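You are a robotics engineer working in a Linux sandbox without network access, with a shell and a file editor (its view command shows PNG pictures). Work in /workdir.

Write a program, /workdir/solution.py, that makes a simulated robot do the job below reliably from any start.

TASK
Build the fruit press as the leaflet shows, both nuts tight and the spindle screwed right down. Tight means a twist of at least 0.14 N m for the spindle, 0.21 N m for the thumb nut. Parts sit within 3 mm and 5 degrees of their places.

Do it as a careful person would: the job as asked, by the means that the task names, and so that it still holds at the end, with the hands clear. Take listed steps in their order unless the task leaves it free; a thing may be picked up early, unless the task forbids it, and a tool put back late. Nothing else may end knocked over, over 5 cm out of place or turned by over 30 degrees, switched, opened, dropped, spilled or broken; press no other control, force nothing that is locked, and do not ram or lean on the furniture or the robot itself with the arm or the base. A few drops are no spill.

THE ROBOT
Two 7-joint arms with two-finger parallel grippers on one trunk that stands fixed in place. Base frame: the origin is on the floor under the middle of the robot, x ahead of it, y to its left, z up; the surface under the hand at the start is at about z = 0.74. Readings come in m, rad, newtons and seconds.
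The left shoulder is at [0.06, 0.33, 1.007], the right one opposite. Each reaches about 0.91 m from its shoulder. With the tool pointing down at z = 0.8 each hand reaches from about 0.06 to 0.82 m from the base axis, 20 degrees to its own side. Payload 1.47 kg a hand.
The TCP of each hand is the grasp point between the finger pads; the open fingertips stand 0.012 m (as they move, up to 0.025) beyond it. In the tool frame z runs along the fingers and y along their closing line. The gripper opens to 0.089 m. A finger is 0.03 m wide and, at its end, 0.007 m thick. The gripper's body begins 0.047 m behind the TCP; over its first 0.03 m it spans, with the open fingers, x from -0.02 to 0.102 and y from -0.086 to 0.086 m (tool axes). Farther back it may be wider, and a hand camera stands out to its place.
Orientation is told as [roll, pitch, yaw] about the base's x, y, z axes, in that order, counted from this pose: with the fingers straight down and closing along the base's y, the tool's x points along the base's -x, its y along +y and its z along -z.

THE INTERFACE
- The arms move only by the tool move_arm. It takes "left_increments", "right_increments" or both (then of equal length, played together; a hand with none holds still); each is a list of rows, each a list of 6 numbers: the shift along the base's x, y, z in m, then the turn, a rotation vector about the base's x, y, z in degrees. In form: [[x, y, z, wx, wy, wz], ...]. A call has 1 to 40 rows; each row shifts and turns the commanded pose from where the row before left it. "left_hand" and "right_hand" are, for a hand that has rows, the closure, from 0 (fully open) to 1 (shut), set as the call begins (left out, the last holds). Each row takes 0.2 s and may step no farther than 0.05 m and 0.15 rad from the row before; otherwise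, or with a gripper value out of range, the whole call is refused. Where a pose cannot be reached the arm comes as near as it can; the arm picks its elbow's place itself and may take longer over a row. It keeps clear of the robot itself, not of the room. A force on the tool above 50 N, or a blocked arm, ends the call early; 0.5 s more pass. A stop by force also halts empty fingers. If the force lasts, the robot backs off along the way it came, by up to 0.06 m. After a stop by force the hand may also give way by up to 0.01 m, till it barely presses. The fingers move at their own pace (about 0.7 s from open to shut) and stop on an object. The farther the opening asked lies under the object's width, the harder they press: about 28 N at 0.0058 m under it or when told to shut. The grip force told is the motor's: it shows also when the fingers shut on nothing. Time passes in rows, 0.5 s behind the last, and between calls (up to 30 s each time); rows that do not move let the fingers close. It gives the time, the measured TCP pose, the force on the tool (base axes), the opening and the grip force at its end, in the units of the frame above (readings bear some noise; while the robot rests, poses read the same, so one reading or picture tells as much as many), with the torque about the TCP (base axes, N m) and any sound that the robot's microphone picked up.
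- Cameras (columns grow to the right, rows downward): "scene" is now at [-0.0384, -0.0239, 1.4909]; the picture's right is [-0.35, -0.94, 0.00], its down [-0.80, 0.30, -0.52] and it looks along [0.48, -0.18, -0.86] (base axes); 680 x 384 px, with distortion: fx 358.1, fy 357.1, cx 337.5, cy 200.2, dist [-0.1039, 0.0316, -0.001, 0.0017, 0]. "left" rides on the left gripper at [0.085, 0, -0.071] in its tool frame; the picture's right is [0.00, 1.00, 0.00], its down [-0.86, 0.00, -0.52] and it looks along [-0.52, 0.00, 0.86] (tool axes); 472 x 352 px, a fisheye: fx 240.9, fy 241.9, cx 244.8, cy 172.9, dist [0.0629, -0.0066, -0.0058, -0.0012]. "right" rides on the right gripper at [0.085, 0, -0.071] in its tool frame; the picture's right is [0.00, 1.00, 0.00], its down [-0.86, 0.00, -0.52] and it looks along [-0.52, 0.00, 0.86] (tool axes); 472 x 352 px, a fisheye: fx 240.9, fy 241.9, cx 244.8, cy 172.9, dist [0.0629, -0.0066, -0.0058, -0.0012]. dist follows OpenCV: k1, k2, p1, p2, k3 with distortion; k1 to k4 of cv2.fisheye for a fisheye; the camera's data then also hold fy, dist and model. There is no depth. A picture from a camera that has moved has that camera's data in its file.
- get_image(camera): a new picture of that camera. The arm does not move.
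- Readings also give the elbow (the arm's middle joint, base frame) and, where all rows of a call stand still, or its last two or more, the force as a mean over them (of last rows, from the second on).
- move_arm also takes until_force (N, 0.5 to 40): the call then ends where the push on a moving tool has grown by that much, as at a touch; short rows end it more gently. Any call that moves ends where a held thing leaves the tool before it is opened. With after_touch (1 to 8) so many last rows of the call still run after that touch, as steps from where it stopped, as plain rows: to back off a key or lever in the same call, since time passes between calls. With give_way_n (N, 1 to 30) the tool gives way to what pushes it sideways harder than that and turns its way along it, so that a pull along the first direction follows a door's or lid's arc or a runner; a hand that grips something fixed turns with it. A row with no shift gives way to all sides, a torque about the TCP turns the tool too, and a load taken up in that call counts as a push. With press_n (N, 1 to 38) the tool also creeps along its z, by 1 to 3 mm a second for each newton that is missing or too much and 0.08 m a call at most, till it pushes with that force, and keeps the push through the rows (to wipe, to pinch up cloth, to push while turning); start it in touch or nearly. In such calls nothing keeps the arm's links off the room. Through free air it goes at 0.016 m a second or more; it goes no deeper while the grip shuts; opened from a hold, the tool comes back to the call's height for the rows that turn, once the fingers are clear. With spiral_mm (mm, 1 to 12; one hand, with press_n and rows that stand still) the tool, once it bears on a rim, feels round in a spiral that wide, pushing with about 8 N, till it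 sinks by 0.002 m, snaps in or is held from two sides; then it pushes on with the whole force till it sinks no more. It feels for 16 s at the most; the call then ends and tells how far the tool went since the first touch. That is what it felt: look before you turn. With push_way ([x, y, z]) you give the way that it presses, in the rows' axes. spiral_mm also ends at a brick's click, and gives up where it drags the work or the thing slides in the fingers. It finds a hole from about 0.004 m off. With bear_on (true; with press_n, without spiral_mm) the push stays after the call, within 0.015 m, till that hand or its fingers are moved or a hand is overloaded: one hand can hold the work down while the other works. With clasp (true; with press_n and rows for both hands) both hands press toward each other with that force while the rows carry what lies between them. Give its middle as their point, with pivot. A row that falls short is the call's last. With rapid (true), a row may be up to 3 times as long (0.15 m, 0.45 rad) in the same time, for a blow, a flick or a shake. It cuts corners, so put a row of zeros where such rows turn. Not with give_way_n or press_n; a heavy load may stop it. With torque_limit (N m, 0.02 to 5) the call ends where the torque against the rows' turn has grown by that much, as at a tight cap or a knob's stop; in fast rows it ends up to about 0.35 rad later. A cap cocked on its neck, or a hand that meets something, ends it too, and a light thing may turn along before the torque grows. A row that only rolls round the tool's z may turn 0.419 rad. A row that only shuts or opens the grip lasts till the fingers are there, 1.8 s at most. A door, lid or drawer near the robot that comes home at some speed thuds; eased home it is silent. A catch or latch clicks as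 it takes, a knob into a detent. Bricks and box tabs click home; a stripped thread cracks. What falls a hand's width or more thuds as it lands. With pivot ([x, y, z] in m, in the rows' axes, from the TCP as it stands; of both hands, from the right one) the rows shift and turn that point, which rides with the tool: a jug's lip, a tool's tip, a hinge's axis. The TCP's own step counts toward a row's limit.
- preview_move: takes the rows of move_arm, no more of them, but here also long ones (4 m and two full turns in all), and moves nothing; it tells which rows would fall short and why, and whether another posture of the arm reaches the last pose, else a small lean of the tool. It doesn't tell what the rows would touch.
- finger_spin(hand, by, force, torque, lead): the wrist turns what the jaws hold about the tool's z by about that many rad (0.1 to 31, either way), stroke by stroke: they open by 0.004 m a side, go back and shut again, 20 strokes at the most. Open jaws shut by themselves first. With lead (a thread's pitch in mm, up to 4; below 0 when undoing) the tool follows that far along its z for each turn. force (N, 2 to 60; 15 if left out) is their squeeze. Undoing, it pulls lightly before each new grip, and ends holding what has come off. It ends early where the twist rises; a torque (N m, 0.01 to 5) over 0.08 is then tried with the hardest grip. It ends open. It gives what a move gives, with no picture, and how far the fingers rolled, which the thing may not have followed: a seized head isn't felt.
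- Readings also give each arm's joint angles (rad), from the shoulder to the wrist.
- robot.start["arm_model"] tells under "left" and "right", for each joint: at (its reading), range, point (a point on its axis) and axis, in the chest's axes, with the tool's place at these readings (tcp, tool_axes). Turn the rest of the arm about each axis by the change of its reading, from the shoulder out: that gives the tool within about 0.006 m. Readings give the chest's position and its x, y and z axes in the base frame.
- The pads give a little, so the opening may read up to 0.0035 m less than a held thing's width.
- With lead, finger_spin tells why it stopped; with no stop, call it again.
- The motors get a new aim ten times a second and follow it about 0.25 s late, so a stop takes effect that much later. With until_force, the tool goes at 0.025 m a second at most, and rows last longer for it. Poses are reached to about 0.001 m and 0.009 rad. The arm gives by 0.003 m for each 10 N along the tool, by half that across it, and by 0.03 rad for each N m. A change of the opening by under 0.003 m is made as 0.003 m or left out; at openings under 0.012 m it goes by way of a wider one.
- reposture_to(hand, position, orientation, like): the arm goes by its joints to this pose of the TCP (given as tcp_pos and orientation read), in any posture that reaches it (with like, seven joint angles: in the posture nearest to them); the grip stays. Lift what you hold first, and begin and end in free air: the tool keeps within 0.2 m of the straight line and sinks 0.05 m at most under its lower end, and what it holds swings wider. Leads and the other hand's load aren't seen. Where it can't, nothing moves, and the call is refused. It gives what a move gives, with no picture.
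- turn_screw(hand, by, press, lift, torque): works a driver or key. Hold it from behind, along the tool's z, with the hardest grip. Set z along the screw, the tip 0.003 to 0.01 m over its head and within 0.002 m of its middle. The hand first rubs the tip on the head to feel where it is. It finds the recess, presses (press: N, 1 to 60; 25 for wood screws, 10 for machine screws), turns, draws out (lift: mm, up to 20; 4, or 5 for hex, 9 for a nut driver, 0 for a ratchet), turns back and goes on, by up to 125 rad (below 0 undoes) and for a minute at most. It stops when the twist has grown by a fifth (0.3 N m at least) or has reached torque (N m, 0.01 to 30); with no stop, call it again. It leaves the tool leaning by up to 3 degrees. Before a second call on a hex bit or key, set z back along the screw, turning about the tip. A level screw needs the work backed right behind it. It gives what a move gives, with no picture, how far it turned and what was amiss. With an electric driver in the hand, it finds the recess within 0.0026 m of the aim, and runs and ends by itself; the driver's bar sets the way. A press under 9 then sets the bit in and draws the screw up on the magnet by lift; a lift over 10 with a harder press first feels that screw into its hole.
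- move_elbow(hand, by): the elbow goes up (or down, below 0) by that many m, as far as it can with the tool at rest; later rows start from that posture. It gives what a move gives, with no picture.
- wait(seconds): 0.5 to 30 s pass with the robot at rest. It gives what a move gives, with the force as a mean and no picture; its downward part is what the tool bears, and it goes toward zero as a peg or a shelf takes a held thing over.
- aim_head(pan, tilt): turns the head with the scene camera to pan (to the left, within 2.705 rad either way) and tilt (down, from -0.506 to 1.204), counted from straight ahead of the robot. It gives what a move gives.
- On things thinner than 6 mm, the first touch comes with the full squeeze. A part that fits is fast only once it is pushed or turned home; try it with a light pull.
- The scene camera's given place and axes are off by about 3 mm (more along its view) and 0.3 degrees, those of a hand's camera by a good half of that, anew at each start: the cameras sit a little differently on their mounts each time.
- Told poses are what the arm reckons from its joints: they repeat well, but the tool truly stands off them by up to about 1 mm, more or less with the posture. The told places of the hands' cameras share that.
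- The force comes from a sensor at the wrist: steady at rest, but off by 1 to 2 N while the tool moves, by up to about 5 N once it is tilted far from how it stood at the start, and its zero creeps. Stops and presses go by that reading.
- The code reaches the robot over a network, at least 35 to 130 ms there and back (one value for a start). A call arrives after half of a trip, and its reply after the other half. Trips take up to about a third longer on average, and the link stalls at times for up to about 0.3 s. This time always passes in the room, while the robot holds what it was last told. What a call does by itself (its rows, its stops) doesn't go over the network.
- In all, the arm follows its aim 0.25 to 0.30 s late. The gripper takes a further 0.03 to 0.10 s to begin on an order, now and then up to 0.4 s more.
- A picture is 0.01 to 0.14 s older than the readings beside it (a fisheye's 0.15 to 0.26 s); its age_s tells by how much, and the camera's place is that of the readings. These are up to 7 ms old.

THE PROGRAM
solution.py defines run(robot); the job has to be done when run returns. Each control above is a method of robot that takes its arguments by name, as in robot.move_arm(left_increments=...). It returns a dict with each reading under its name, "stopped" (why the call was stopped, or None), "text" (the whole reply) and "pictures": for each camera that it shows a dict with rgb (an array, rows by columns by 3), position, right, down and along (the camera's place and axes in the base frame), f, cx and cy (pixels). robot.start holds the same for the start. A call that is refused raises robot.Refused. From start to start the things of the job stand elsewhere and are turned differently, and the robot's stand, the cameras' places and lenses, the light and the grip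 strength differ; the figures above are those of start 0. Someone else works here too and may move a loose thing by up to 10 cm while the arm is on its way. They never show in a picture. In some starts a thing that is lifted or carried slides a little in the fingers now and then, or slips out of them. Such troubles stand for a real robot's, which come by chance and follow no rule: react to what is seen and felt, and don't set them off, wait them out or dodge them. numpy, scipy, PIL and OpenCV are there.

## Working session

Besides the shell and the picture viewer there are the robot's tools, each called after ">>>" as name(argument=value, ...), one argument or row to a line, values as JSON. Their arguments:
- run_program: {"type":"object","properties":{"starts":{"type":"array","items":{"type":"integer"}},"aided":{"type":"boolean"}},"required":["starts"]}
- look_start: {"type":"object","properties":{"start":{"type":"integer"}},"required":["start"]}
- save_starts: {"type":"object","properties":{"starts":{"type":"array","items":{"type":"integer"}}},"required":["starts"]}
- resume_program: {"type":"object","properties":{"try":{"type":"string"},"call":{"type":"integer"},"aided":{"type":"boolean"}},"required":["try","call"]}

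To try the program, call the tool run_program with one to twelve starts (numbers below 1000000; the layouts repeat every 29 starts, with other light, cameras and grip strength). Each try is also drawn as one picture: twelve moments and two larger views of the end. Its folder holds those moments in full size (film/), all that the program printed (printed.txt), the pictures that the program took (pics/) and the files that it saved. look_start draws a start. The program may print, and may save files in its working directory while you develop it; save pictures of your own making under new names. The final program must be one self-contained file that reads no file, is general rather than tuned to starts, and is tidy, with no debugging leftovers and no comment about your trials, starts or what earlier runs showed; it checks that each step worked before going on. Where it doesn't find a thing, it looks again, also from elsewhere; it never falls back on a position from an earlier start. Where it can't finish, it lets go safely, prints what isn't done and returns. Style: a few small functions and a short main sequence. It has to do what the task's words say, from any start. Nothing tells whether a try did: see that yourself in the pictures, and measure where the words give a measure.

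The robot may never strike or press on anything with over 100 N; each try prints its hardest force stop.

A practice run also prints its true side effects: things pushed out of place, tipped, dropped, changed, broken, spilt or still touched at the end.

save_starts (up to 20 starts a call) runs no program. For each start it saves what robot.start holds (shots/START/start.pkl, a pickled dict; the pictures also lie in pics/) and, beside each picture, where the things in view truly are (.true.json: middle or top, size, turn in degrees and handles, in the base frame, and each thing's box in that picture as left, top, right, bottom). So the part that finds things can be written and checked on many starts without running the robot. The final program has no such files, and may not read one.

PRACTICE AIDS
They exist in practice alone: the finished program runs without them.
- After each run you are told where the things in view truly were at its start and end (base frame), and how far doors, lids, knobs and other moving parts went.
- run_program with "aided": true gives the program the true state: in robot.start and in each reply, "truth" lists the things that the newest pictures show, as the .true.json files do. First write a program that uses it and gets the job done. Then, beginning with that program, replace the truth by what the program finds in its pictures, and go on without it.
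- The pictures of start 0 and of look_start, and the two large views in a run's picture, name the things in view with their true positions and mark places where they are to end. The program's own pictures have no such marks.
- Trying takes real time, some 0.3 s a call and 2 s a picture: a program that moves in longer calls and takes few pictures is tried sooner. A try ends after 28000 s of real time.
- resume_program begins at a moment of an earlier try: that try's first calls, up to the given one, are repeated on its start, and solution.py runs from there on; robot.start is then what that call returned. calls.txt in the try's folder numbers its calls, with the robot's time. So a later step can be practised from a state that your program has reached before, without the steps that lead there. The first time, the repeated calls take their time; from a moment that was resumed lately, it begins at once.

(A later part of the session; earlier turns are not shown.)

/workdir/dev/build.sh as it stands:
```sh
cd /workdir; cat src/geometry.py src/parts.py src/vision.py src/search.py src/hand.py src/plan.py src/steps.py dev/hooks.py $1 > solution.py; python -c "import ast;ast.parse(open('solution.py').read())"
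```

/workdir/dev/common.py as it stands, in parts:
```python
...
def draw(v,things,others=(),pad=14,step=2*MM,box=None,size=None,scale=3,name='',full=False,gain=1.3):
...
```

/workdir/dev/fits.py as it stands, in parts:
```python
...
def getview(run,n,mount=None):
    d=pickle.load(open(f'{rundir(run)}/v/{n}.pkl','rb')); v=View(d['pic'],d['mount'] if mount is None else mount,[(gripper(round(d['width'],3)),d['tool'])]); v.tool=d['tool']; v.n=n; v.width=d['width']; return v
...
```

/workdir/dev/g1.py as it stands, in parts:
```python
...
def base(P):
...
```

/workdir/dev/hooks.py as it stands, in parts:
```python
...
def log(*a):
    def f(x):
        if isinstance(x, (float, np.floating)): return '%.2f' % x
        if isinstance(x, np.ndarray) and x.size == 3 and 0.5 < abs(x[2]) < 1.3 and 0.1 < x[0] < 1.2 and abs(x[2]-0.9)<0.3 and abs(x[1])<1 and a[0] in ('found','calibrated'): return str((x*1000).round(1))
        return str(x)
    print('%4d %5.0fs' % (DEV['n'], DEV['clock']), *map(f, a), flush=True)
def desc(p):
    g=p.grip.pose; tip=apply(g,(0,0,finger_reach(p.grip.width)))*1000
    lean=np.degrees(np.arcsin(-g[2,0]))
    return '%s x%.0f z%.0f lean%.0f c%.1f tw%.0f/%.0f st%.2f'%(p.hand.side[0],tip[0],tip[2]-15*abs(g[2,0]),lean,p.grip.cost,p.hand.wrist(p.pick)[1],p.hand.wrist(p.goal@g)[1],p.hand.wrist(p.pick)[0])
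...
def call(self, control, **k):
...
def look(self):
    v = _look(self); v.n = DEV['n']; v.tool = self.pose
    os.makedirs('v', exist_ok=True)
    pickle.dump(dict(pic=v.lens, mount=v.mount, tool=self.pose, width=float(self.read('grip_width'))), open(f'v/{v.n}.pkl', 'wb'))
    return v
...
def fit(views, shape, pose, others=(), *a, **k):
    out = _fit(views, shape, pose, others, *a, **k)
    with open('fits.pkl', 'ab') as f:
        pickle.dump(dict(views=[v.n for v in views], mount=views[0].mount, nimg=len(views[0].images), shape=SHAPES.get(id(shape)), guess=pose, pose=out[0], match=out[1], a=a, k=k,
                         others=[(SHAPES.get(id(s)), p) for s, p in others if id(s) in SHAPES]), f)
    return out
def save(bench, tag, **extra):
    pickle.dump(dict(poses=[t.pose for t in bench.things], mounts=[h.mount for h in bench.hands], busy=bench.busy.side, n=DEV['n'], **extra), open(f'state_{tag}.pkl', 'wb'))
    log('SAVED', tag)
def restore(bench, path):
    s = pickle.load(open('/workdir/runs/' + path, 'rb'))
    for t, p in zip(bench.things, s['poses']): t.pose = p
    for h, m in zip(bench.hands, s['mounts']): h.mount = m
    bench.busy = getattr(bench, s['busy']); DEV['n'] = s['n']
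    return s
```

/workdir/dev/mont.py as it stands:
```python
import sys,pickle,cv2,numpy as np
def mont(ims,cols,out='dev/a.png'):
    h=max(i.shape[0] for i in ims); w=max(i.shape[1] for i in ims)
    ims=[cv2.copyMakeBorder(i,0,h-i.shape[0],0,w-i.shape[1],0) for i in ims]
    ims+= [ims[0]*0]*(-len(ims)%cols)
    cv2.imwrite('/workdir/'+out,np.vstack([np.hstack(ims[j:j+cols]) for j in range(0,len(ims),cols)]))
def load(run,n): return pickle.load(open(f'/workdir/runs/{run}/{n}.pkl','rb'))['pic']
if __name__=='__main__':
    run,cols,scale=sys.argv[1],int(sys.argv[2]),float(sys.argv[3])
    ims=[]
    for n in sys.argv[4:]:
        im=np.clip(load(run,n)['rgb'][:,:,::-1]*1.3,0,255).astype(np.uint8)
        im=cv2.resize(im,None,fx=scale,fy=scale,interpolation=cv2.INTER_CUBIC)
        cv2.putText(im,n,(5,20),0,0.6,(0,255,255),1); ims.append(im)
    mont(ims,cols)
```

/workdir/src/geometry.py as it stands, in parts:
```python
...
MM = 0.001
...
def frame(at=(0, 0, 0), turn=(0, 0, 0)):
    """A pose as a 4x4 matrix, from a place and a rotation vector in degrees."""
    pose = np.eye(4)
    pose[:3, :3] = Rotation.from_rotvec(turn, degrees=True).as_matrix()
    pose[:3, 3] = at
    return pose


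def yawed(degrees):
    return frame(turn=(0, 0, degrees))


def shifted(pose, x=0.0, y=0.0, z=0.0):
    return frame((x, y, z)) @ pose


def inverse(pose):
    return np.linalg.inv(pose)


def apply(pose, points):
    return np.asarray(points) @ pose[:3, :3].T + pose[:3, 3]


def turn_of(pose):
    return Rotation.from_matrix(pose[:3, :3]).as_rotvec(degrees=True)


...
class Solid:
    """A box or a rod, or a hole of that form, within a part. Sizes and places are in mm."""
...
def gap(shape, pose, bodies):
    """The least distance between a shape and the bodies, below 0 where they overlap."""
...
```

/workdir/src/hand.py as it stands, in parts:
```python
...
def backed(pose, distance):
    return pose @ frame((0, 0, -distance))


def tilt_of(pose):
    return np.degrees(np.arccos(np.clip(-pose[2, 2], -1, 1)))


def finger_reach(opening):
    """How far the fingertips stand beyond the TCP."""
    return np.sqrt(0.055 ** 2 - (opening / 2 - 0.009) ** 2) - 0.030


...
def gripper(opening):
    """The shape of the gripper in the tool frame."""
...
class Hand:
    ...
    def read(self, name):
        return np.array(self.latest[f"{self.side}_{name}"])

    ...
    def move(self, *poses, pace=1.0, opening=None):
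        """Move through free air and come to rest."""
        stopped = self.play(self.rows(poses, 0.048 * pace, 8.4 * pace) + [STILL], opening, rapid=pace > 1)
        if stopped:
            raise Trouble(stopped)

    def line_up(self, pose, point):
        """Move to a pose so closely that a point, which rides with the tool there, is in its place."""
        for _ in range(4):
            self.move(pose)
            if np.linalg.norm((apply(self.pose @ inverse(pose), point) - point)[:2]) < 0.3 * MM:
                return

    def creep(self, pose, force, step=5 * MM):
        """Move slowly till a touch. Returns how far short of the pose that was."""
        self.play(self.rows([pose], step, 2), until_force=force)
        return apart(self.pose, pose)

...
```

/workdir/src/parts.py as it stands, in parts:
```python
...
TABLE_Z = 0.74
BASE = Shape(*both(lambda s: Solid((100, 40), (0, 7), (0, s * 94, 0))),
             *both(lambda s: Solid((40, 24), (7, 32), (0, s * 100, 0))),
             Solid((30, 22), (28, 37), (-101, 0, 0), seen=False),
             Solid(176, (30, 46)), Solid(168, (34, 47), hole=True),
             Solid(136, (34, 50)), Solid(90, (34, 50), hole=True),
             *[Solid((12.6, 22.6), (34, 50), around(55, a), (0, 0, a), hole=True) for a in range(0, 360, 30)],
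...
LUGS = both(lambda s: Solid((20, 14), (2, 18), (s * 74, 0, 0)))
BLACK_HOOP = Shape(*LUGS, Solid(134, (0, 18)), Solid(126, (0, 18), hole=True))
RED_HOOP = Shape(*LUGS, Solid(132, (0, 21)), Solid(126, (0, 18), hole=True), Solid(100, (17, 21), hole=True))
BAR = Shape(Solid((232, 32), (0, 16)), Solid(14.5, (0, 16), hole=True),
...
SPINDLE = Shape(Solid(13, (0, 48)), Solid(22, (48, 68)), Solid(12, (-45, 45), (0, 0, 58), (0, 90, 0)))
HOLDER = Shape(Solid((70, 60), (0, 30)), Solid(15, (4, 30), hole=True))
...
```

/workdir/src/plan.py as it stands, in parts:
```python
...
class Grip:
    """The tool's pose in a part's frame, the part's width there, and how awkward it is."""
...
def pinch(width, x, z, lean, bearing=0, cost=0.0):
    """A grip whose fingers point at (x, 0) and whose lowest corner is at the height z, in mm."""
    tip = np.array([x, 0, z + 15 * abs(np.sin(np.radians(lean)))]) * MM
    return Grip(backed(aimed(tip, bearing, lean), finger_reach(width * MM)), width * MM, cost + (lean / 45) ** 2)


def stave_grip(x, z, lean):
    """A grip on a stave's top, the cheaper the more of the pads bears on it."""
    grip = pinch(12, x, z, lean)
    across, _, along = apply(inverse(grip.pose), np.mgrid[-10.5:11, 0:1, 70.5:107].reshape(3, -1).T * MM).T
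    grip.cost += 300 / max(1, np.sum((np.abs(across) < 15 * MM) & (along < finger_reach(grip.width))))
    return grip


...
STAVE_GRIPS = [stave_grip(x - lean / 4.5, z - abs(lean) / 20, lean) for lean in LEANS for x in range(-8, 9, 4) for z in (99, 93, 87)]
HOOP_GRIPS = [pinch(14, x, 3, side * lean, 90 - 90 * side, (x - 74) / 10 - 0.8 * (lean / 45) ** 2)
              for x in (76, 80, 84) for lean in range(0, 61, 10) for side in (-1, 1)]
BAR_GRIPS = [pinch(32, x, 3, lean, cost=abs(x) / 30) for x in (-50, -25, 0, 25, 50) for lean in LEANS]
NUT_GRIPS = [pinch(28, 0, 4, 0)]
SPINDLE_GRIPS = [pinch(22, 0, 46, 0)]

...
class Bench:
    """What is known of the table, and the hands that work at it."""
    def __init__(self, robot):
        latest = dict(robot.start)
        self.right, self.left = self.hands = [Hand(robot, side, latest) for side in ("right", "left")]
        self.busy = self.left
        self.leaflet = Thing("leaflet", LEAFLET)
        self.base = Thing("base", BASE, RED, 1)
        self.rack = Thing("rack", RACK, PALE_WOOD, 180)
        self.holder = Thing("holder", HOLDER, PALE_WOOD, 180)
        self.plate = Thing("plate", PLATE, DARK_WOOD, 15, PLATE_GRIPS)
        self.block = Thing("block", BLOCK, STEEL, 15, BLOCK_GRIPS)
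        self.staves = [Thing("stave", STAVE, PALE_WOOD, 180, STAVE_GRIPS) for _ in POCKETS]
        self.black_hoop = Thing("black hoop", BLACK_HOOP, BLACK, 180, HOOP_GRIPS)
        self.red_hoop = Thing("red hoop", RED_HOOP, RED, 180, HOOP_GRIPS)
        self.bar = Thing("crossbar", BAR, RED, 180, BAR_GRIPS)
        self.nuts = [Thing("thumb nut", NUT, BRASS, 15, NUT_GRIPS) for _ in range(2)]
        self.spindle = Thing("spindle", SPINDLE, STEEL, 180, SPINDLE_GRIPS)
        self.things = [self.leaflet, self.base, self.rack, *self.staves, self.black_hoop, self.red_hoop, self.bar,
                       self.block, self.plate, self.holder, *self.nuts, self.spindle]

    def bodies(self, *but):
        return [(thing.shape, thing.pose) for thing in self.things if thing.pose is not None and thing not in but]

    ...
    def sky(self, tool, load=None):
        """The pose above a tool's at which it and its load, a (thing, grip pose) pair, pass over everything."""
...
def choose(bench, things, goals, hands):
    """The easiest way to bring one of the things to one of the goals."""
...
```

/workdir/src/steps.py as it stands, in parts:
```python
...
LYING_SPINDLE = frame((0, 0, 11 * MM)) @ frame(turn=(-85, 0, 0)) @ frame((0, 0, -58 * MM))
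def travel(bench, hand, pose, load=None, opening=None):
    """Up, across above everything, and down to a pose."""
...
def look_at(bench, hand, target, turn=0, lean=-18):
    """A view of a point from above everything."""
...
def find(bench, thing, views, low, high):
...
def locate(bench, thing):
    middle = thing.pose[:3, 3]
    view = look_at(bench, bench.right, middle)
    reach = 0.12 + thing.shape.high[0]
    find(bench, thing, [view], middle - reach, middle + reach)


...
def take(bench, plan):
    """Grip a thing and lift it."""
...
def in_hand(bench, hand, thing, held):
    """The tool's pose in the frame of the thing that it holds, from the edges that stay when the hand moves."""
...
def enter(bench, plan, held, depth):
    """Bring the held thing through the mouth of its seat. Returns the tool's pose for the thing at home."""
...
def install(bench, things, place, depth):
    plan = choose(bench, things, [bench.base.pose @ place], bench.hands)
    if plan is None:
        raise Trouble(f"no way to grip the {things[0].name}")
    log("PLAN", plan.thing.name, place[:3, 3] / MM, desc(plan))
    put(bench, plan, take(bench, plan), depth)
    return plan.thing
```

View /workdir/dev/a.png

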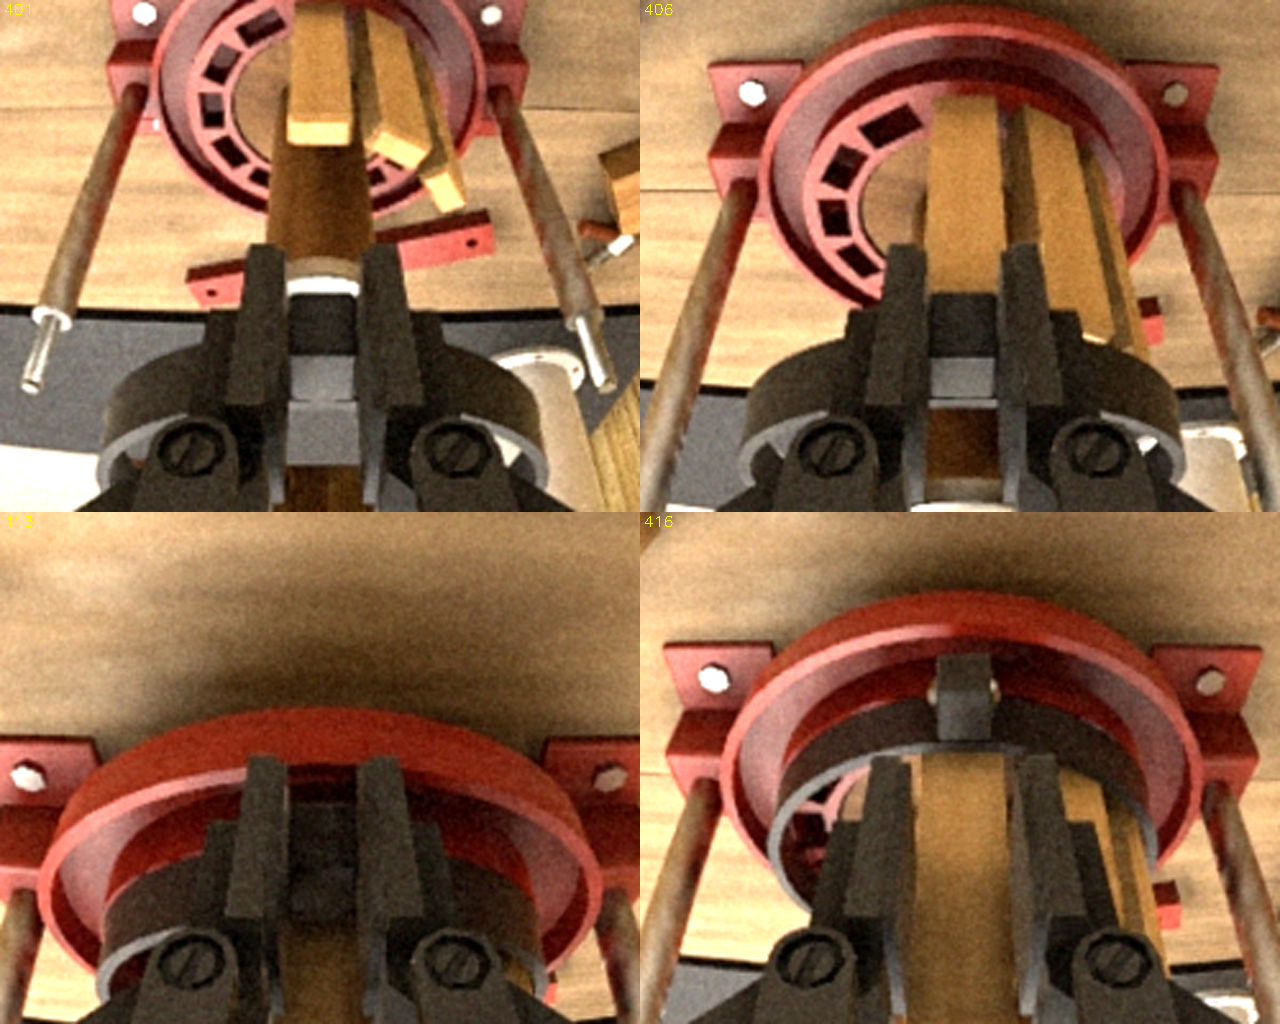

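```bash
cd /workdir && python - <<'EOF'
p=open('src/plan.py').read()
i=p.index("HOOP_GRIPS = "); j=p.index("BAR_GRIPS = ")
p=p[:i]+'''LUG_GRIPS = [pinch(14, 83 - lean / 10, 1.5, side * lean, 90 - 90 * side, (lean / 20) ** 2) for lean in range(5, 31, 5) for side in (-1, 1)]
RIM_GRIPS = [Grip(yawed(angle) @ frame((0, 57 * MM, 0)) @ grip.pose, 18.3 * MM, grip.cost)
             for angle in range(0, 180, 30) for grip in (pinch(18.3, -lean / 4, 9 - abs(lean) / 5, lean, bearing) for lean in range(-30, 31, 15) for bearing in (0, 180))]
'''+p[j:]
p=p.replace("BLACK, 180, HOOP_GRIPS","BLACK, 180, LUG_GRIPS").replace("RED, 180, HOOP_GRIPS","RED, 180, RIM_GRIPS")
open('src/plan.py','w').write(p)
EOF
cat > dev/e4.py <<'EOF'
def Z(z,a=0,x=0,y=0): return frame((x*MM,y*MM,z*MM),(0,0,a))
def show(r): log({k:v for k,v in r.items() if k not in('pictures','text','truth') and not k.startswith(('left','chest','head'))})
def test(b,thing,grips):
    locate(b,thing); thing.grips=grips; h=b.right; start=thing.pose
    plan=choose(b,[thing],[thing.pose],[h]); log('PLAN',desc(plan)); plan.lift=[shifted(plan.pick,z=z) for z in (0.005,0.012)]
    take(b,plan); r=h.call('wait',seconds=2); log(h.read('contact_force'),h.read('moment')); h.look()
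    held=plan.grip.pose
    try:
        pose,match=fit([h.look()],thing.shape,h.pose@inverse(held),(),(1,1,1,2,2,1),apply(held,(0,0,.015)),[(0,0,0,0,p,0) for p in (0,-4,4)])
        log('tilt',match,turn_of(pose),(pose-h.pose@inverse(held))[:3,3]/MM)
    except Exception as e: log(e)
    h.creep(shifted(h.pose,z=-0.015),5,2*MM); h.grip(plan.grip.wide); thing.pose=start; h.move(shifted(h.pose,z=0.05))
def run(robot):
    b=Bench(robot)
    restore(b,'009_start0/state_block.pkl')
    test(b,b.red_hoop,LUG_GRIPS[:4])
    test(b,b.red_hoop,RIM_GRIPS)
    locate(b,b.bar); install(b,[b.bar],Z(184,90),0.030); save(b,'bar')
    nut=b.nuts[0]; locate(b,nut)
    plan=choose(b,[nut],[b.base.pose@Z(214,0,0,-100)],[b.right]); log('PLAN',desc(plan)); h=plan.hand
    held=take(b,plan)
    travel(b,h,b.sky(plan.goal@held,(nut,held)),(nut,held)); held=in_hand(b,h,nut,held)
    travel(b,h,shifted(plan.goal@held,z=0.01),(nut,held))
    seen, match = fit([h.look()], BASE, b.base.pose, [*b.bodies(b.base), (nut.shape, h.pose @ inverse(held))], (2, 2, 0.5, 0, 0, 0.3))
    log("base", match, (seen - b.base.pose)[:3, 3] / MM)
    home=seen@inverse(b.base.pose)@plan.goal@held
    h.line_up(shifted(home,z=0.004),home[:3,3])
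    h.creep(shifted(home,z=-0.012),4,1.5*MM); log('touch',(h.pose-home)[:3,3]/MM,h.read('contact_force')); h.look(); save(b,'nut',home=home,held=held)
    r=h.call('finger_spin',hand='right',by=6.28,lead=1.25,torque=0.3,force=20); log(r['text']); log((h.pose-home)[:3,3]/MM); h.look()
    r=h.call('finger_spin',hand='right',by=12.56,lead=1.25,torque=0.3,force=20); log(r['text']); log((h.pose-home)[:3,3]/MM); h.look()
EOF
sh dev/build.sh dev/e4.py
```

```text
(no output)
```

>>> resume_program(
  try="009_start0",
  call=57,
  aided=true,
)

```text
start 0: the program crashed; ended at 131 s after 19 calls; force stops 0; side effects: none; picture: runs/014_start0/film.png
truly, at the start (base frame, m): stave middle [0.476, 0.187, 0.801], turned -78.0 degrees; stave middle [0.554, 0.168, 0.801], turned -78.0 degrees; stave middle [0.497, 0.087, 0.801], turned -78.0 degrees; stave middle [0.568, 0.101, 0.801], turned -78.0 degrees; stave middle [0.54, 0.234, 0.801], turned -78.0 degrees; stave middle [0.49, 0.12, 0.801], turned -78.0 degrees; stave middle [0.574, 0.068, 0.801], turned -78.0 degrees; stave middle [0.504, 0.053, 0.801], turned -78.0 degrees; stave middle [0.547, 0.201, 0.801], turned -78.0 degrees; stave middle [0.47, 0.22, 0.801], turned -78.0 degrees; stave middle [0.561, 0.135, 0.801], turned -78.0 degrees; stave middle [0.483, 0.153, 0.801], turned -78.0 degrees; black hoop middle [0.301, 0.11, 0.749], turned -82.0 degrees; red top hoop middle [0.475, -0.402, 0.75], turned -84.0 degrees; pressing plate middle [0.332, -0.646, 0.761], turned -139.0 degrees; pressing block middle [0.476, -0.551, 0.806], turned 106.0 degrees
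truly, at the end (base frame, m): stave middle [0.476, 0.187, 0.801], turned -78.0 degrees; stave middle [0.554, 0.168, 0.801], turned -78.0 degrees; stave middle [0.497, 0.087, 0.801], turned -78.0 degrees; stave middle [0.568, 0.101, 0.801], turned -78.0 degrees; stave middle [0.54, 0.234, 0.801], turned -78.0 degrees; stave middle [0.49, 0.12, 0.801], turned -78.0 degrees; stave middle [0.574, 0.068, 0.801], turned -78.0 degrees; stave middle [0.504, 0.053, 0.801], turned -78.0 degrees; stave middle [0.547, 0.201, 0.801], turned -78.0 degrees; stave middle [0.47, 0.22, 0.801], turned -78.0 degrees; stave middle [0.561, 0.135, 0.801], turned -78.0 degrees; stave middle [0.483, 0.153, 0.801], turned -78.0 degrees; black hoop middle [0.301, 0.11, 0.749], turned -82.0 degrees; red top hoop middle [0.475, -0.403, 0.75], turned -84.0 degrees; pressing plate middle [0.416, -0.12, 0.795], turned -108.0 degrees; pressing block middle [0.416, -0.12, 0.854], turned 136.0 degrees
  59   109s found red hoop 1.18 0.72 [ 473.  -402.7  740. ] 95.51
  59   109s PLAN r x82 z1 lean5 c0.1 tw-62/-62 st0.38
  61   112s hover red hoop 0.58 [ 0.43 -0.38  0.  ] [0.   0.   1.07]
  67   120s gripped 0.84 14.10 [ 0.3  0.  -0.2]
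  69   123s [-0.1 -0.1 -2.7] [-0.18 -0.04 -0.01]
  71   123s tilt 0.62 [  1.07  -0.59 -83.02] [-0.69  1.58 -0.53]
  76   131s found red hoop 1.17 0.68 [ 472.1 -403.7  740. ] 96.40
Traceback (most recent call last):
  File "solution.py", line 960, in run
    test(b,b.red_hoop,RIM_GRIPS)
    ~~~~^^^^^^^^^^^^^^^^^^^^^^^^
  File "solution.py", line 948, in test
    plan=choose(b,[thing],[thing.pose],[h]); log('PLAN',desc(plan)); plan.lift=[shifted(plan.pick,z=z) for z in (0.005,0.012)]
                                                        ~~~~^^^^^^
  File "solution.py", line 906, in desc
    g=p.grip.pose; tip=apply(g,(0,0,finger_reach(p.grip.width)))*1000
      ^^^^^^
AttributeError: 'NoneType' object has no attribute 'grip'
```

```bash
cd /workdir && python - <<'EOF'
p=open('src/parts.py').read()
p=p.replace("Solid(126, (0, 18), hole=True))\nRED_HOOP","Solid(126, (0, 18), hole=True), Solid(126, (-30, 50), hole=True, seen=False))\nRED_HOOP")
p=p.replace("Solid(100, (17, 21), hole=True))","Solid(100, (17, 21), hole=True),\n                 Solid(100, (-30, 50), hole=True, seen=False))")
open('src/parts.py','w').write(p)
EOF
sed -i '/LUG_GRIPS\[:4\]/d' dev/e4.py; sh dev/build.sh dev/e4.py
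```

```text
(no output)
```

>>> resume_program(
  try="009_start0",
  call=57,
  aided=true,
)

```text
start 0: the program ran to its end; ended at 253 s after 67 calls; force stops 0; side effects: none; picture: runs/015_start0/film.png
truly, at the start (base frame, m): stave middle [0.476, 0.187, 0.801], turned -78.0 degrees; stave middle [0.554, 0.168, 0.801], turned -78.0 degrees; stave middle [0.497, 0.087, 0.801], turned -78.0 degrees; stave middle [0.568, 0.101, 0.801], turned -78.0 degrees; stave middle [0.54, 0.234, 0.801], turned -78.0 degrees; stave middle [0.49, 0.12, 0.801], turned -78.0 degrees; stave middle [0.574, 0.068, 0.801], turned -78.0 degrees; stave middle [0.504, 0.053, 0.801], turned -78.0 degrees; stave middle [0.547, 0.201, 0.801], turned -78.0 degrees; stave middle [0.47, 0.22, 0.801], turned -78.0 degrees; stave middle [0.561, 0.135, 0.801], turned -78.0 degrees; stave middle [0.483, 0.153, 0.801], turned -78.0 degrees; black hoop middle [0.301, 0.11, 0.749], turned -82.0 degrees; red top hoop middle [0.475, -0.402, 0.75], turned -84.0 degrees; pressing plate middle [0.332, -0.646, 0.761], turned -139.0 degrees; pressing block middle [0.476, -0.551, 0.806], turned 106.0 degrees
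truly, at the end (base frame, m): stave middle [0.476, 0.187, 0.801], turned -78.0 degrees; stave middle [0.554, 0.168, 0.801], turned -78.0 degrees; stave middle [0.497, 0.087, 0.801], turned -78.0 degrees; stave middle [0.568, 0.101, 0.801], turned -78.0 degrees; stave middle [0.54, 0.234, 0.801], turned -78.0 degrees; stave middle [0.49, 0.12, 0.801], turned -78.0 degrees; stave middle [0.574, 0.068, 0.801], turned -78.0 degrees; stave middle [0.504, 0.053, 0.801], turned -78.0 degrees; stave middle [0.547, 0.201, 0.801], turned -78.0 degrees; stave middle [0.47, 0.22, 0.801], turned -78.0 degrees; stave middle [0.561, 0.135, 0.801], turned -78.0 degrees; stave middle [0.483, 0.153, 0.801], turned -78.0 degrees; black hoop middle [0.301, 0.11, 0.749], turned -82.0 degrees; red top hoop middle [0.474, -0.403, 0.75], turned -84.0 degrees; pressing plate middle [0.416, -0.12, 0.795], turned -108.0 degrees; pressing block middle [0.416, -0.12, 0.854], turned 136.0 degrees
0. 0.] [-0.38  0.56 26.39] [ 0.1  1.1 -3.5] [0.1  0.01 0.  ]
  95   157s touch [-0.18  0.76  0.59] [ 0.7  3.2 -2.5] [ 0.06 -0.01  0.07] [ 0.08 -0.3   1.3 ]
  99   159s placed 0.89 [-0.22 -1.33 -0.4 ] [-0.29  0.07  0.13]
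  99   159s SAVED bar
 101   162s found thumb nut 1.41 0.97 [ 352.2 -512.   740. ] 0.00
 101   162s PLAN r x0 z4 lean0 c0.0 tw2/-2 st0.27
 103   164s hover thumb nut 0.85 [ 1.5  -0.23  0.  ] [0. 0. 0.]
 109   172s gripped 0.67 29.70 [ 0.1 -0.3  0. ]
 114   178s in hand thumb nut 0.83 foot [-0.17 -0.08  0.39] [-0.23 -0.39  0.  ]
 116   180s base 0.80 [-1.04 -0.47 -0.88]
 119   184s touch [ 0.43  0.23 -5.17] [ 1.7 -0.2 -0.5]
 120   184s SAVED nut
 121   204s clock: 203.6
left_tcp_pos: [0.2502, 0.5501, 1.0999]
left_orientation: [0.002, -0.002, -2.358]
left_contact_force: [0.0, 0.3, 0.2]
left_mean force: [-0.07, 0.3, 0.27]
left_moment: [-0.05, 0.0, 0.0]
left_grip_width: 0.0888
left_gripper_force: 0.1
left_joint angles: [-0.852, -0.625, -0.005, 2.213, -0.002, 1.555, -0.073]
left_elbow: [-0.025, 0.2331, 1.275]
right_tcp_pos: [0.4142, -0.2207, 0.9734]
right_orientation: [0.007, 0.009, 0.265]
right_contact_force: [0.2, -0.3, -0.2]
right_mean force: [0.13, -0.37, -0.18]
right_moment: [0.03, 0.02, 0.0]
right_grip_width: 0.0444
right_gripper_force: 0.1
right_joint angles: [-0.763, -0.572, 0.904, 2.33, 0.473, 1.239, 2.763]
right_elbow: [-0.0069, -0.209, 1.271]
chest position: [0.0, 0.0001, 1.0068]
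chest axes: [[1.0, 0.0, 0.0], [0.0, 1.0, 0.0], [0.0, 0.0, 1.0]]
head pan, tilt: [-0.36, 1.028]
fingers rolled: 6.283
strokes: 3
 121   204s [ 1.03  0.33 -7.27]
 123   253s clock: 252.6
left_tcp_pos: [0.2502, 0.55, 1.1]
left_orientation: [0.002, -0.002, -2.358]
left_contact_force: [0.1, 0.2, 0.3]
left_mean force: [-0.02, 0.16, 0.3]
left_moment: [-0.02, 0.02, 0.0]
left_grip_width: 0.0888
left_gripper_force: 0.1
left_joint angles: [-0.852, -0.625, -0.005, 2.213, -0.002, 1.555, -0.073]
left_elbow: [-0.025, 0.2331, 1.275]
right_tcp_pos: [0.4146, -0.2206, 0.9683]
right_orientation: [0.009, 0.017, 0.26]
right_contact_force: [0.6, -0.3, -0.2]
right_mean force: [0.39, -0.47, -0.18]
right_moment: [0.05, 0.09, -0.01]
right_grip_width: 0.0444
right_gripper_force: 0.2
right_joint angles: [-0.773, -0.56, 0.92, 2.332, 0.471, 1.23, 2.77]
right_elbow: [-0.0029, -0.2101, 1.272]
chest position: [0.0, 0.0001, 1.0068]
chest axes: [[1.0, 0.0, 0.0], [0.0, 1.0, 0.0], [0.0, 0.0, 1.0]]
head pan, tilt: [-0.36, 1.028]
fingers rolled: 12.566
strokes: 5
 123   253s [  1.43   0.43 -12.37]
```

```bash
cd /workdir && grep -E "^ +[0-9]+ " runs/015_start0/printed.txt | cut -c1-140 | head -16; grep -E "^(11[7-9]|12[0-4]) " runs/015_start0/trace.txt | sed 's/q\[[^]]*\]//' | cut -c1-420;  python - <<'EOF'
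import sys; sys.path.insert(0,'/workdir/dev')
from fits import *
ims=[draw(getview('015',n),[],size=480,box=(160,130,330,290),gain=1.8,name=str(n)) for n in (103,116,120,122,124)]
ims.append(draw(getview('015',71),[],size=480,gain=1.5,name='71'))
mont(ims,3)
EOF
```

```text
  59   109s found red hoop 1.18 0.67 [ 472.7 -403.1  740. ] 96.89
  59   109s PLAN r x-49 z9 lean0 c0.0 tw-5/-5 st0.33
  61   111s hover red hoop 0.58 [0.12 0.38 0.  ] [ 0.    0.   -0.48]
  67   118s gripped 0.84 18.30 [-0.2  0.   0.1]
  69   122s [ 0.3  0.  -2.4] [-0.12  0.1   0.  ]
  71   122s tilt 0.64 [ 0.14 -0.6  96.23] [-1.49  0.46 -1.11]
  76   130s found crossbar 1.06 0.83 [ 248. -137.  740.] 106.40
  76   130s PLAN crossbar [  0.   0. 184.] r x0 z3 lean15 c0.1 tw50/58 st0.24
  78   133s hover crossbar 0.71 [1.82 1.7  0.  ] [0.   0.   0.07]
  84   140s gripped 1.02 32.10 [ 0.2  0.3 -0.1]
  89   148s in hand crossbar 0.77 foot [-1.56  1.45 -0.42] [0.22 0.5  0.18]
  92   150s base 0.79 [ 0.14 -0.88  0.05] [ 0.    0.   -0.01]
  94   154s mouth [0. 0.] [-0.38  0.56 26.39] [ 0.1  1.1 -3.5] [0.1  0.01 0.  ]
  95   157s touch [-0.18  0.76  0.59] [ 0.7  3.2 -2.5] [ 0.06 -0.01  0.07] [ 0.08 -0.3   1.3 ]
  99   159s placed 0.89 [-0.22 -1.33 -0.4 ] [-0.29  0.07  0.13]
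  99   159s SAVED bar
117 181.1 move_arm {'right_increments': 2, 'rapid': False} -> [0.4135, -0.2208, 0.985] F[0.2, -0.3, -0.8] M[0.05, 0.03, 0.0] w0.0297   [("right joints allow a turn about the tool's z of", [4.014, -3.142])]
118 182.1 move_arm {'right_increments': 2, 'rapid': False} -> [0.4134, -0.2209, 0.9846] F[-0.1, -0.4, -0.8] M[0.06, -0.01, 0.0] w0.0297   [("right joints allow a turn about the tool's z of", [4.014, -3.142])]
119 184.2 move_arm {'right_increments': 11, 'until_force': 4} -> [0.4136, -0.2208, 0.9755] F[1.7, -0.2, -0.5] M[0.03, 0.0, 0.0] w0.0297  stopped in row 8 (right hand): the force on the tool changed by as much as was asked; the commanded pose now lies on the row's line, as far along as the tool got [("right joints allow a turn about the tool's z of", [4.014, -3.142])]
120 184.2 get_image {'camera': 'right'} -> None FNone MNone wNone qNone  [('taken', '')]
121 203.6 finger_spin {'hand': 'right', 'by': 6.28, 'lead': 1.25, 'torque': 0.3, 'force': 20} -> [0.4142, -0.2207, 0.9734] F[0.2, -0.3, -0.2] M[0.03, 0.02, 0.0] w0.0444   [('fingers rolled', 6.283), ('strokes', 3)]
122 203.6 get_image {'camera': 'right'} -> None FNone MNone wNone qNone  [('taken', '')]
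123 252.6 finger_spin {'hand': 'right', 'by': 12.56, 'lead': 1.25, 'torque': 0.3, 'force': 20} -> [0.4146, -0.2206, 0.9683] F[0.6, -0.3, -0.2] M[0.05, 0.09, -0.01] w0.0444   [('fingers rolled', 12.566), ('strokes', 5)]
124 252.6 get_image {'camera': 'right'} -> None FNone MNone wNone qNone  [('taken', '')]
```

View /workdir/dev/a.png

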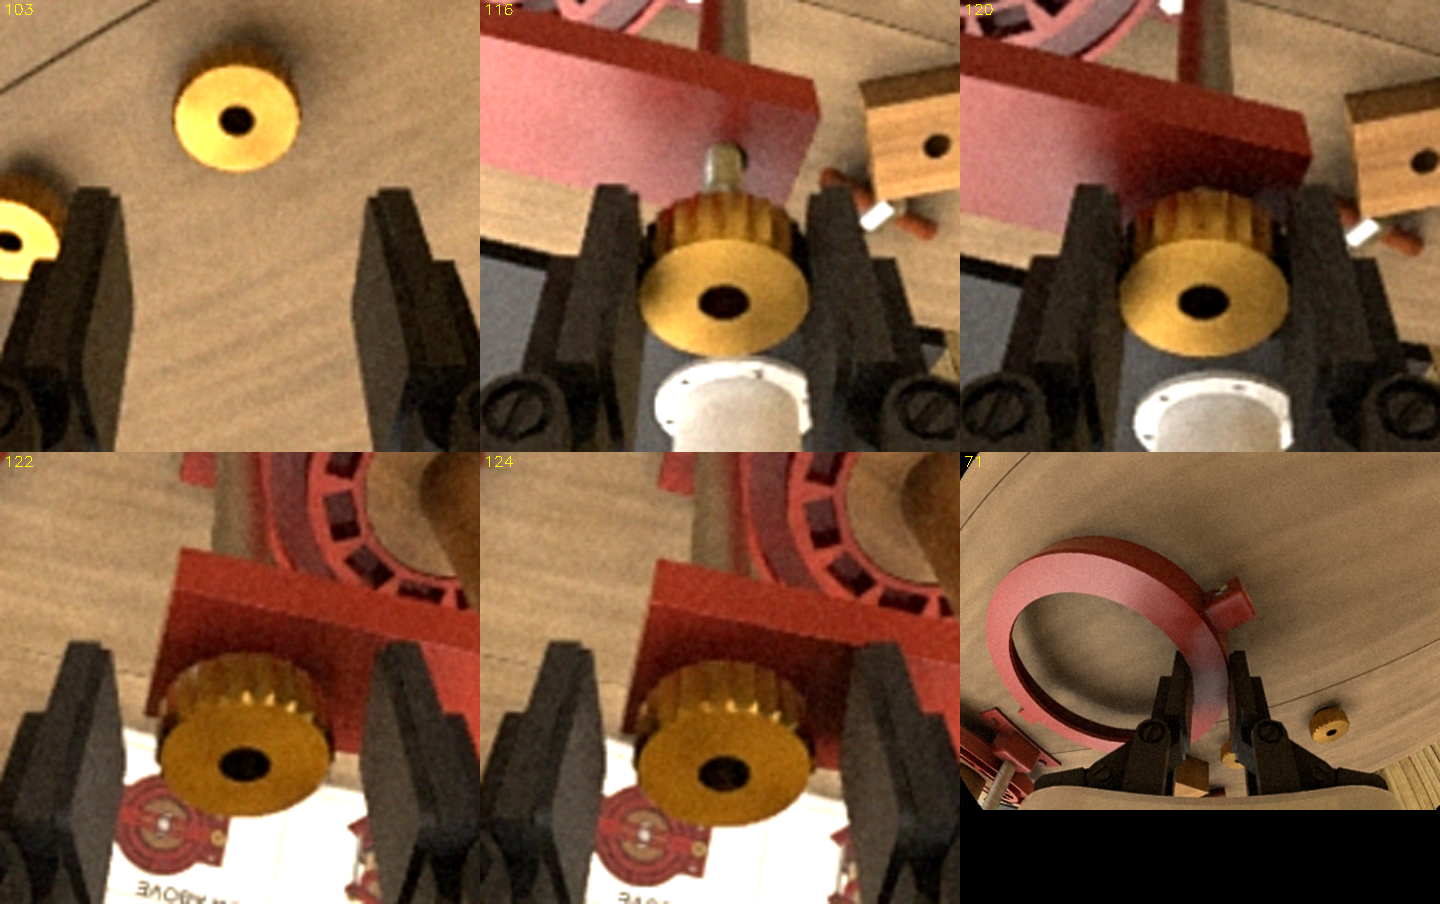

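```bash
cd /workdir && python - <<'EOF'
p=open('src/plan.py').read()
p=p.replace("NUT_GRIPS = [pinch(28, 0, 4, 0)]\nSPINDLE_GRIPS = [pinch(22, 0, 46, 0)]","""NUT_GRIPS = [pinch(29.5, 0, 4, 0)]
HUB_GRIPS = [pinch(22, 0, 47, 0)]
SHAFT_GRIPS = [Grip(yawed(90) @ grip.pose, grip.width, grip.cost) for grip in (pinch(13, -3, z, lean) for z in (12, 15) for lean in (-45, 45, -55, 55))]""").replace("STEEL, 180, SPINDLE_GRIPS","STEEL, 180, HUB_GRIPS")
open('src/plan.py','w').write(p)
EOF
python - <<'EOF'
import sys; sys.path.insert(0,'/workdir/dev')
from common import *
# lying spindle: which shaft grips are free?
T=frame((0,0,TABLE_Z))@LYING_SPINDLE
print(T)
for bearing in (90,270):
  for lean in (-55,-45,-35,35,45,55):
    best=[]
    for x in range(-12,13,1):
      for z in range(6,30,1):
        g=pinch(13,x,z,lean); pose=yawed(bearing)@g.pose
        tool=T@pose
        if tilt_of(tool)>65: continue
        gp=gripper(0.027); low=apply(tool,gripper(0.013).points)[:,2].min()-TABLE_Z
        if low<1*MM: continue
        if gap(gp,tool,[(SPINDLE,T)])<1.5*MM: continue
        ax=apply(inverse(pose),np.c_[np.zeros((48,2)),np.arange(48)*MM]); n=np.sum((np.abs(ax[:,0])<.015)&(ax[:,2]<finger_reach(.013)))
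        best.append((n,z,x,round(low*1000,1),round(tilt_of(tool))))
    print(bearing,lean,sorted(best)[::-1][:3], sorted([b for b in best if b[0]>=10],key=lambda b:-b[1])[:2])
EOF
```

```text
[[ 1.      0.      0.      0.    ]
 [ 0.      0.0872  0.9962 -0.0578]
 [ 0.     -0.9962  0.0872  0.7459]
 [ 0.      0.      0.      1.    ]]
90 -55 [(np.int64(17), 18, 0, np.float64(1.1), 30), (np.int64(16), 18, -1, np.float64(2.1), 30), (np.int64(16), 17, -1, np.float64(2.0), 30)] [(np.int64(10), 20, -4, np.float64(5.2), 30), (np.int64(11), 20, -3, np.float64(4.2), 30)]
90 -45 [(np.int64(15), 18, -3, np.float64(1.8), 40), (np.int64(15), 17, -3, np.float64(1.7), 40), (np.int64(15), 16, -3, np.float64(1.6), 40)] [(np.int64(11), 20, -5, np.float64(4.0), 40), (np.int64(11), 19, -5, np.float64(3.9), 40)]
90 -35 [] []
90 35 [] []
90 45 [] []
90 55 [] []
270 -55 [] []
270 -45 [] []
270 -35 [] []
270 35 [(np.int64(15), 17, 5, np.float64(1.7), 50), (np.int64(15), 16, 5, np.float64(1.6), 50), (np.int64(15), 15, 5, np.float64(1.5), 50)] [(np.int64(11), 20, 7, np.float64(3.9), 50), (np.int64(11), 19, 7, np.float64(3.8), 50)]
270 45 [(np.int64(15), 18, 3, np.float64(1.8), 40), (np.int64(15), 17, 3, np.float64(1.7), 40), (np.int64(15), 16, 3, np.float64(1.6), 40)] [(np.int64(11), 20, 5, np.float64(4.0), 40), (np.int64(13), 19, 4, np.float64(2.9), 40)]
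270 55 [(np.int64(17), 18, 0, np.float64(1.1), 30), (np.int64(16), 18, 1, np.float64(2.1), 30), (np.int64(16), 17, 1, np.float64(2.0), 30)] [(np.int64(11), 20, 3, np.float64(4.2), 30), (np.int64(10), 20, 4, np.float64(5.2), 30)]
```

```bash
cd /workdir && python - <<'EOF'
p=open('src/plan.py').read()
i=p.index("SHAFT_GRIPS = "); j=p.index("\n",i)
p=p[:i]+'''SHAFT_GRIPS = [pinch(13, (58 - lean) / 4.5, z, side * lean, 90 + 90 * side - 90, cost=(18 - z) / 10 - (lean / 45) ** 2)
               for z in (15, 18) for lean in (35, 45, 55) for side in (-1, 1)]'''+p[j:]
# pinch: x is measured along the bearing's axis
open('src/plan.py','w').write(p)
EOF
python - <<'EOF'
import sys; sys.path.insert(0,'/workdir/dev')
from common import *
T=frame((0,0,TABLE_Z))@LYING_SPINDLE
for z in (15,18):
  for lean in (35,45,55):
    for side in (-1,1):
        g=pinch(13,-(58-lean)/4.5,z,side*lean,90+90*side); tool=T@yawed(90)@g.pose
        print(z,lean,side,round(tilt_of(tool)),(apply(tool,gripper(0.013).points)[:,2].min()-TABLE_Z)*1000,gap(gripper(0.027),tool,[(SPINDLE,T)])*1000)
EOF
```

```text
15 35 -1 50 -9.156730005791092 2.935720913854703
15 35 1 50 1.6031554103036472 2.9357209138546994
15 45 -1 40 1.4128109617831397 3.052602437055813
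15 45 1 40 1.4128109617831397 3.0526024370558704
15 55 -1 30 1.4873399332275827 2.9389540092086683
15 55 1 30 1.4873399332275827 2.938954009208698
18 35 -1 50 -8.895262777548263 1.234433500741692
18 35 1 50 1.864622638546698 1.2344335007417737
18 45 -1 40 1.6742781900261905 1.8441944047295333
18 45 1 40 1.6742781900261905 1.8441944047295367
18 55 -1 30 1.7488071614706335 2.13732555740373
18 55 1 30 1.7488071614706335 2.137325557403728
```

```bash
cd /workdir && python - <<'EOF'
p=open('src/plan.py').read()
i=p.index("SHAFT_GRIPS = "); j=p.index("\n\n",i)
p=p[:i]+'''SHAFT_GRIPS = [turned(90, pinch(13, (lean - 58) / 4.5, 16, side * lean, 90 + 90 * side)) for lean in (35, 45, 55) for side in (-1, 1)]'''+p[j:]
p=p.replace('''def stave_grip(''','''def turned(degrees, grip, out=0):
    """A grip moved out along the part's y, in mm, and then turned about its z."""
    return Grip(yawed(degrees) @ shifted(grip.pose, y=out * MM), grip.width, grip.cost)


def stave_grip(''')
i=p.index("RIM_GRIPS = "); j=p.index("BAR_GRIPS = ")
p=p[:i]+'''RIM_GRIPS = [turned(angle, pinch(18.3, -lean / 4, 9 - abs(lean) / 5, lean, bearing), 57)
             for angle in range(0, 180, 30) for lean in range(-30, 31, 15) for bearing in (0, 180)]
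'''+p[j:]
open('src/plan.py','w').write(p)
EOF
cat > dev/e4.py <<'EOF'
def Z(z,a=0,x=0,y=0): return frame((x*MM,y*MM,z*MM),(0,0,a))
def show(r,h): log({k:v for k,v in r.items() if k not in('pictures','text','truth') and not k.startswith(('left','right_','chest','head'))},h.read('contact_force'),h.read('moment'),h.read('grip_width'))
def run(robot):
    b=Bench(robot)
    restore(b,'009_start0/state_block.pkl'); h=b.right
    locate(b,b.bar); install(b,[b.bar],Z(184,90),0.030); save(b,'bar')
    nut=b.nuts[0]; locate(b,nut)
    plan=choose(b,[nut],[b.base.pose@Z(209,0,0,-100)],[h]); log('PLAN',desc(plan))
    home=enter(b,plan,take(b,plan),0.005)
    h.creep(shifted(home,z=-0.006),4,1.5*MM); log('touch',(h.pose-home)[:3,3]/MM,h.read('contact_force'))
    for k in range(4):
        r=h.call('finger_spin',hand='right',by=18.8,lead=2.5,torque=0.3,force=20); show(r,h); log((h.pose-home)[:3,3]/MM); h.look()
        if r['fingers rolled']<18: break
    nut.pose=b.base.pose@Z(200,0,0,-100)
    sp=b.spindle
    views=[look_at(b,h,sp.pose[:3,3],turn,lean) for turn,lean in ((0,-18),(-80,-25),(80,-25))]
    m=b.holder.pose[:3,3]
    find(b,b.holder,views,m-0.15,m+0.15); find(b,sp,views,m-0.18,m+0.18)
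    sp.grips=SHAFT_GRIPS
    plan=choose(b,[sp],[b.holder.pose@Z(18,a) for a in range(0,180,20)],[h]); log('PLAN',desc(plan))
    held=take(b,plan); save(b,'spindle',held=held)
    travel(b,h,b.sky(plan.goal@held,(sp,held)),(sp,held)); held=in_hand(b,h,sp,held)
    travel(b,h,shifted(plan.goal@held,z=0.02),(sp,held))
    seen, match = fit([h.look()], HOLDER, b.holder.pose, [*b.bodies(b.holder), (sp.shape, h.pose @ inverse(held))], (2, 2, 0.5, 0, 0, 1))
    log("holder", match, (seen - b.holder.pose)[:3, 3] / MM)
    home=seen@inverse(b.holder.pose)@plan.goal@held
    h.line_up(shifted(home,z=0.016),(home@inverse(held))[:3,3]); h.creep(home,3,1.5*MM); log('touch',(h.pose-home)[:3,3]/MM,h.read('contact_force')); h.look()
    h.grip(plan.grip.wide); sp.pose=shifted(plan.goal,z=-0.014); h.move(backed(h.pose,0.05)); h.look()
    views=[look_at(b,h,sp.pose[:3,3],turn,lean) for turn,lean in ((0,-18),(-80,-25))]
    pose,match=fit(views,SPINDLE,sp.pose,b.bodies(sp),(1,1,5,3,3,10),starts=[(0,0,z,0,0,a) for z in (0,6,12) for a in (-10,0,10)]); log('stands',match,(pose-sp.pose)[:3,3]/MM,turn_of(pose@inverse(sp.pose)))
EOF
sh dev/build.sh dev/e4.py
```

```text
(no output)
```

>>> resume_program(
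  try="009_start0",
  call=57,
  aided=true,
)

```text
start 0: the program crashed; ended at 291 s after 50 calls; force stops 0; side effects: none; picture: runs/016_start0/film.png
truly, at the start (base frame, m): stave middle [0.476, 0.187, 0.801], turned -78.0 degrees; stave middle [0.554, 0.168, 0.801], turned -78.0 degrees; stave middle [0.497, 0.087, 0.801], turned -78.0 degrees; stave middle [0.568, 0.101, 0.801], turned -78.0 degrees; stave middle [0.54, 0.234, 0.801], turned -78.0 degrees; stave middle [0.49, 0.12, 0.801], turned -78.0 degrees; stave middle [0.574, 0.068, 0.801], turned -78.0 degrees; stave middle [0.504, 0.053, 0.801], turned -78.0 degrees; stave middle [0.547, 0.201, 0.801], turned -78.0 degrees; stave middle [0.47, 0.22, 0.801], turned -78.0 degrees; stave middle [0.561, 0.135, 0.801], turned -78.0 degrees; stave middle [0.483, 0.153, 0.801], turned -78.0 degrees; black hoop middle [0.301, 0.11, 0.749], turned -82.0 degrees; red top hoop middle [0.475, -0.402, 0.75], turned -84.0 degrees; pressing plate middle [0.332, -0.646, 0.761], turned -139.0 degrees; pressing block middle [0.476, -0.551, 0.806], turned 106.0 degrees
truly, at the end (base frame, m): stave middle [0.476, 0.187, 0.801], turned -78.0 degrees; stave middle [0.554, 0.168, 0.801], turned -78.0 degrees; stave middle [0.497, 0.087, 0.801], turned -78.0 degrees; stave middle [0.568, 0.101, 0.801], turned -78.0 degrees; stave middle [0.54, 0.234, 0.801], turned -78.0 degrees; stave middle [0.49, 0.12, 0.801], turned -78.0 degrees; stave middle [0.574, 0.068, 0.801], turned -78.0 degrees; stave middle [0.504, 0.053, 0.801], turned -78.0 degrees; stave middle [0.547, 0.201, 0.801], turned -78.0 degrees; stave middle [0.47, 0.22, 0.801], turned -78.0 degrees; stave middle [0.561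, 0.135, 0.801], turned -78.0 degrees; stave middle [0.483, 0.153, 0.801], turned -78.0 degrees; black hoop middle [0.301, 0.11, 0.749], turned -82.0 degrees; red top hoop middle [0.475, -0.402, 0.75], turned -84.0 degrees; pressing plate middle [0.416, -0.12, 0.795], turned -108.0 degrees; pressing block middle [0.416, -0.12, 0.854], turned 136.0 degrees
 ] [0.   0.   0.16]
  65   118s gripped 1.13 32.10 [-0.7 -0.3  0.1]
  70   125s in hand crossbar 0.91 foot [-1.4   1.61 -1.39] [0.3  0.25 0.09]
  73   127s base 0.75 [-0.19 -0.93  0.02] [0. 0. 0.]
  76   131s mouth [0. 0.] [-0.35  0.43 25.18] [ 0.   0.4 -3. ] [ 0.03 -0.02  0.02]
  77   134s touch [-0.15  0.73  0.08] [ 0.   0.2 -2.9] [ 0.06 -0.02  0.01] [ 0.09 -0.3   1.3 ]
  81   138s placed 0.90 [ 0.18 -1.46 -0.02] [-0.19 -0.08 -0.06]
  81   138s SAVED bar
  83   141s found thumb nut 1.41 0.96 [ 353.4 -511.5  740. ] 0.00
  83   141s PLAN r x0 z4 lean0 c0.0 tw2/-2 st0.27
  85   143s hover thumb nut 0.87 [ 0.32 -0.36  0.  ] [0. 0. 0.]
  91   150s gripped 1.00 29.70 [0.3 0.2 0.1]
  96   157s in hand thumb nut 0.81 foot [-0.71  0.17  0.34] [ 0.25 -0.18 -0.  ]
  99   159s base 0.78 [-1.13 -0.35 -0.39] [ 0.    0.   -0.17]
 101   162s mouth [0. 0.] [ 1.14  0.22 -0.33] [ 0.3 -0.1  0.2] [-0.01 -0.02  0.  ]
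 102   164s touch [ 1.04  0.22 -0.33] [0.3 0.  0.2]
 103   228s {'stopped': None, 'clock': 228.2, 'fingers rolled': 18.797, 'strokes': 7} [ 0.2 -0.3 -0.1] [ 0.05  0.02 -0.01] 0.0444
 103   228s [ 1.44  0.62 -7.53]
 105   289s {'stopped': None, 'clock': 288.7, 'fingers rolled': 16.232, 'strokes': 6} [ 0.4 -0.1 -0.1] [ 0.02  0.05 -0.01] 0.0444
 105   289s [  0.94   0.52 -11.23]
Traceback (most recent call last):
  File "solution.py", line 966, in run
    views=[look_at(b,h,sp.pose[:3,3],turn,lean) for turn,lean in ((0,-18),(-80,-25),(80,-25))]
           ~~~~~~~^^^^^^^^^^^^^^^^^^^^^^^^^^^^^
  File "solution.py", line 747, in look_at
    travel(bench, hand, hand.within_reach(frame(at) @ tool), opening=FULL_OPENING)
    ~~~~~~^^^^^^^^^^^^^^^^^^^^^^^^^^^^^^^^^^^^^^^^^^^^^^^^^^^^^^^^^^^^^^^^^^^^^^^^
  File "solution.py", line 733, in travel
    hand.move(*([] if above else column(hand.pose)), *column(pose)[::-1], pose, pace=1 if load else 1.6, opening=opening)
    ~~~~~~~~~^^^^^^^^^^^^^^^^^^^^^^^^^^^^^^^^^^^^^^^^^^^^^^^^^^^^^^^^^^^^^^^^^^^^^^^^^^^^^^^^^^^^^^^^^^^^^^^^^^^^^^^^^^^^
  File "solution.py", line 486, in move
    stopped = self.play(self.rows(poses, 0.048 * pace, 8.4 * pace) + [STILL], opening, rapid=pace > 1)
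  File "solution.py", line 479, in play
    raise Trouble(f"the {self.side} arm fell short")
<run_path>.Trouble: the right arm fell short
```

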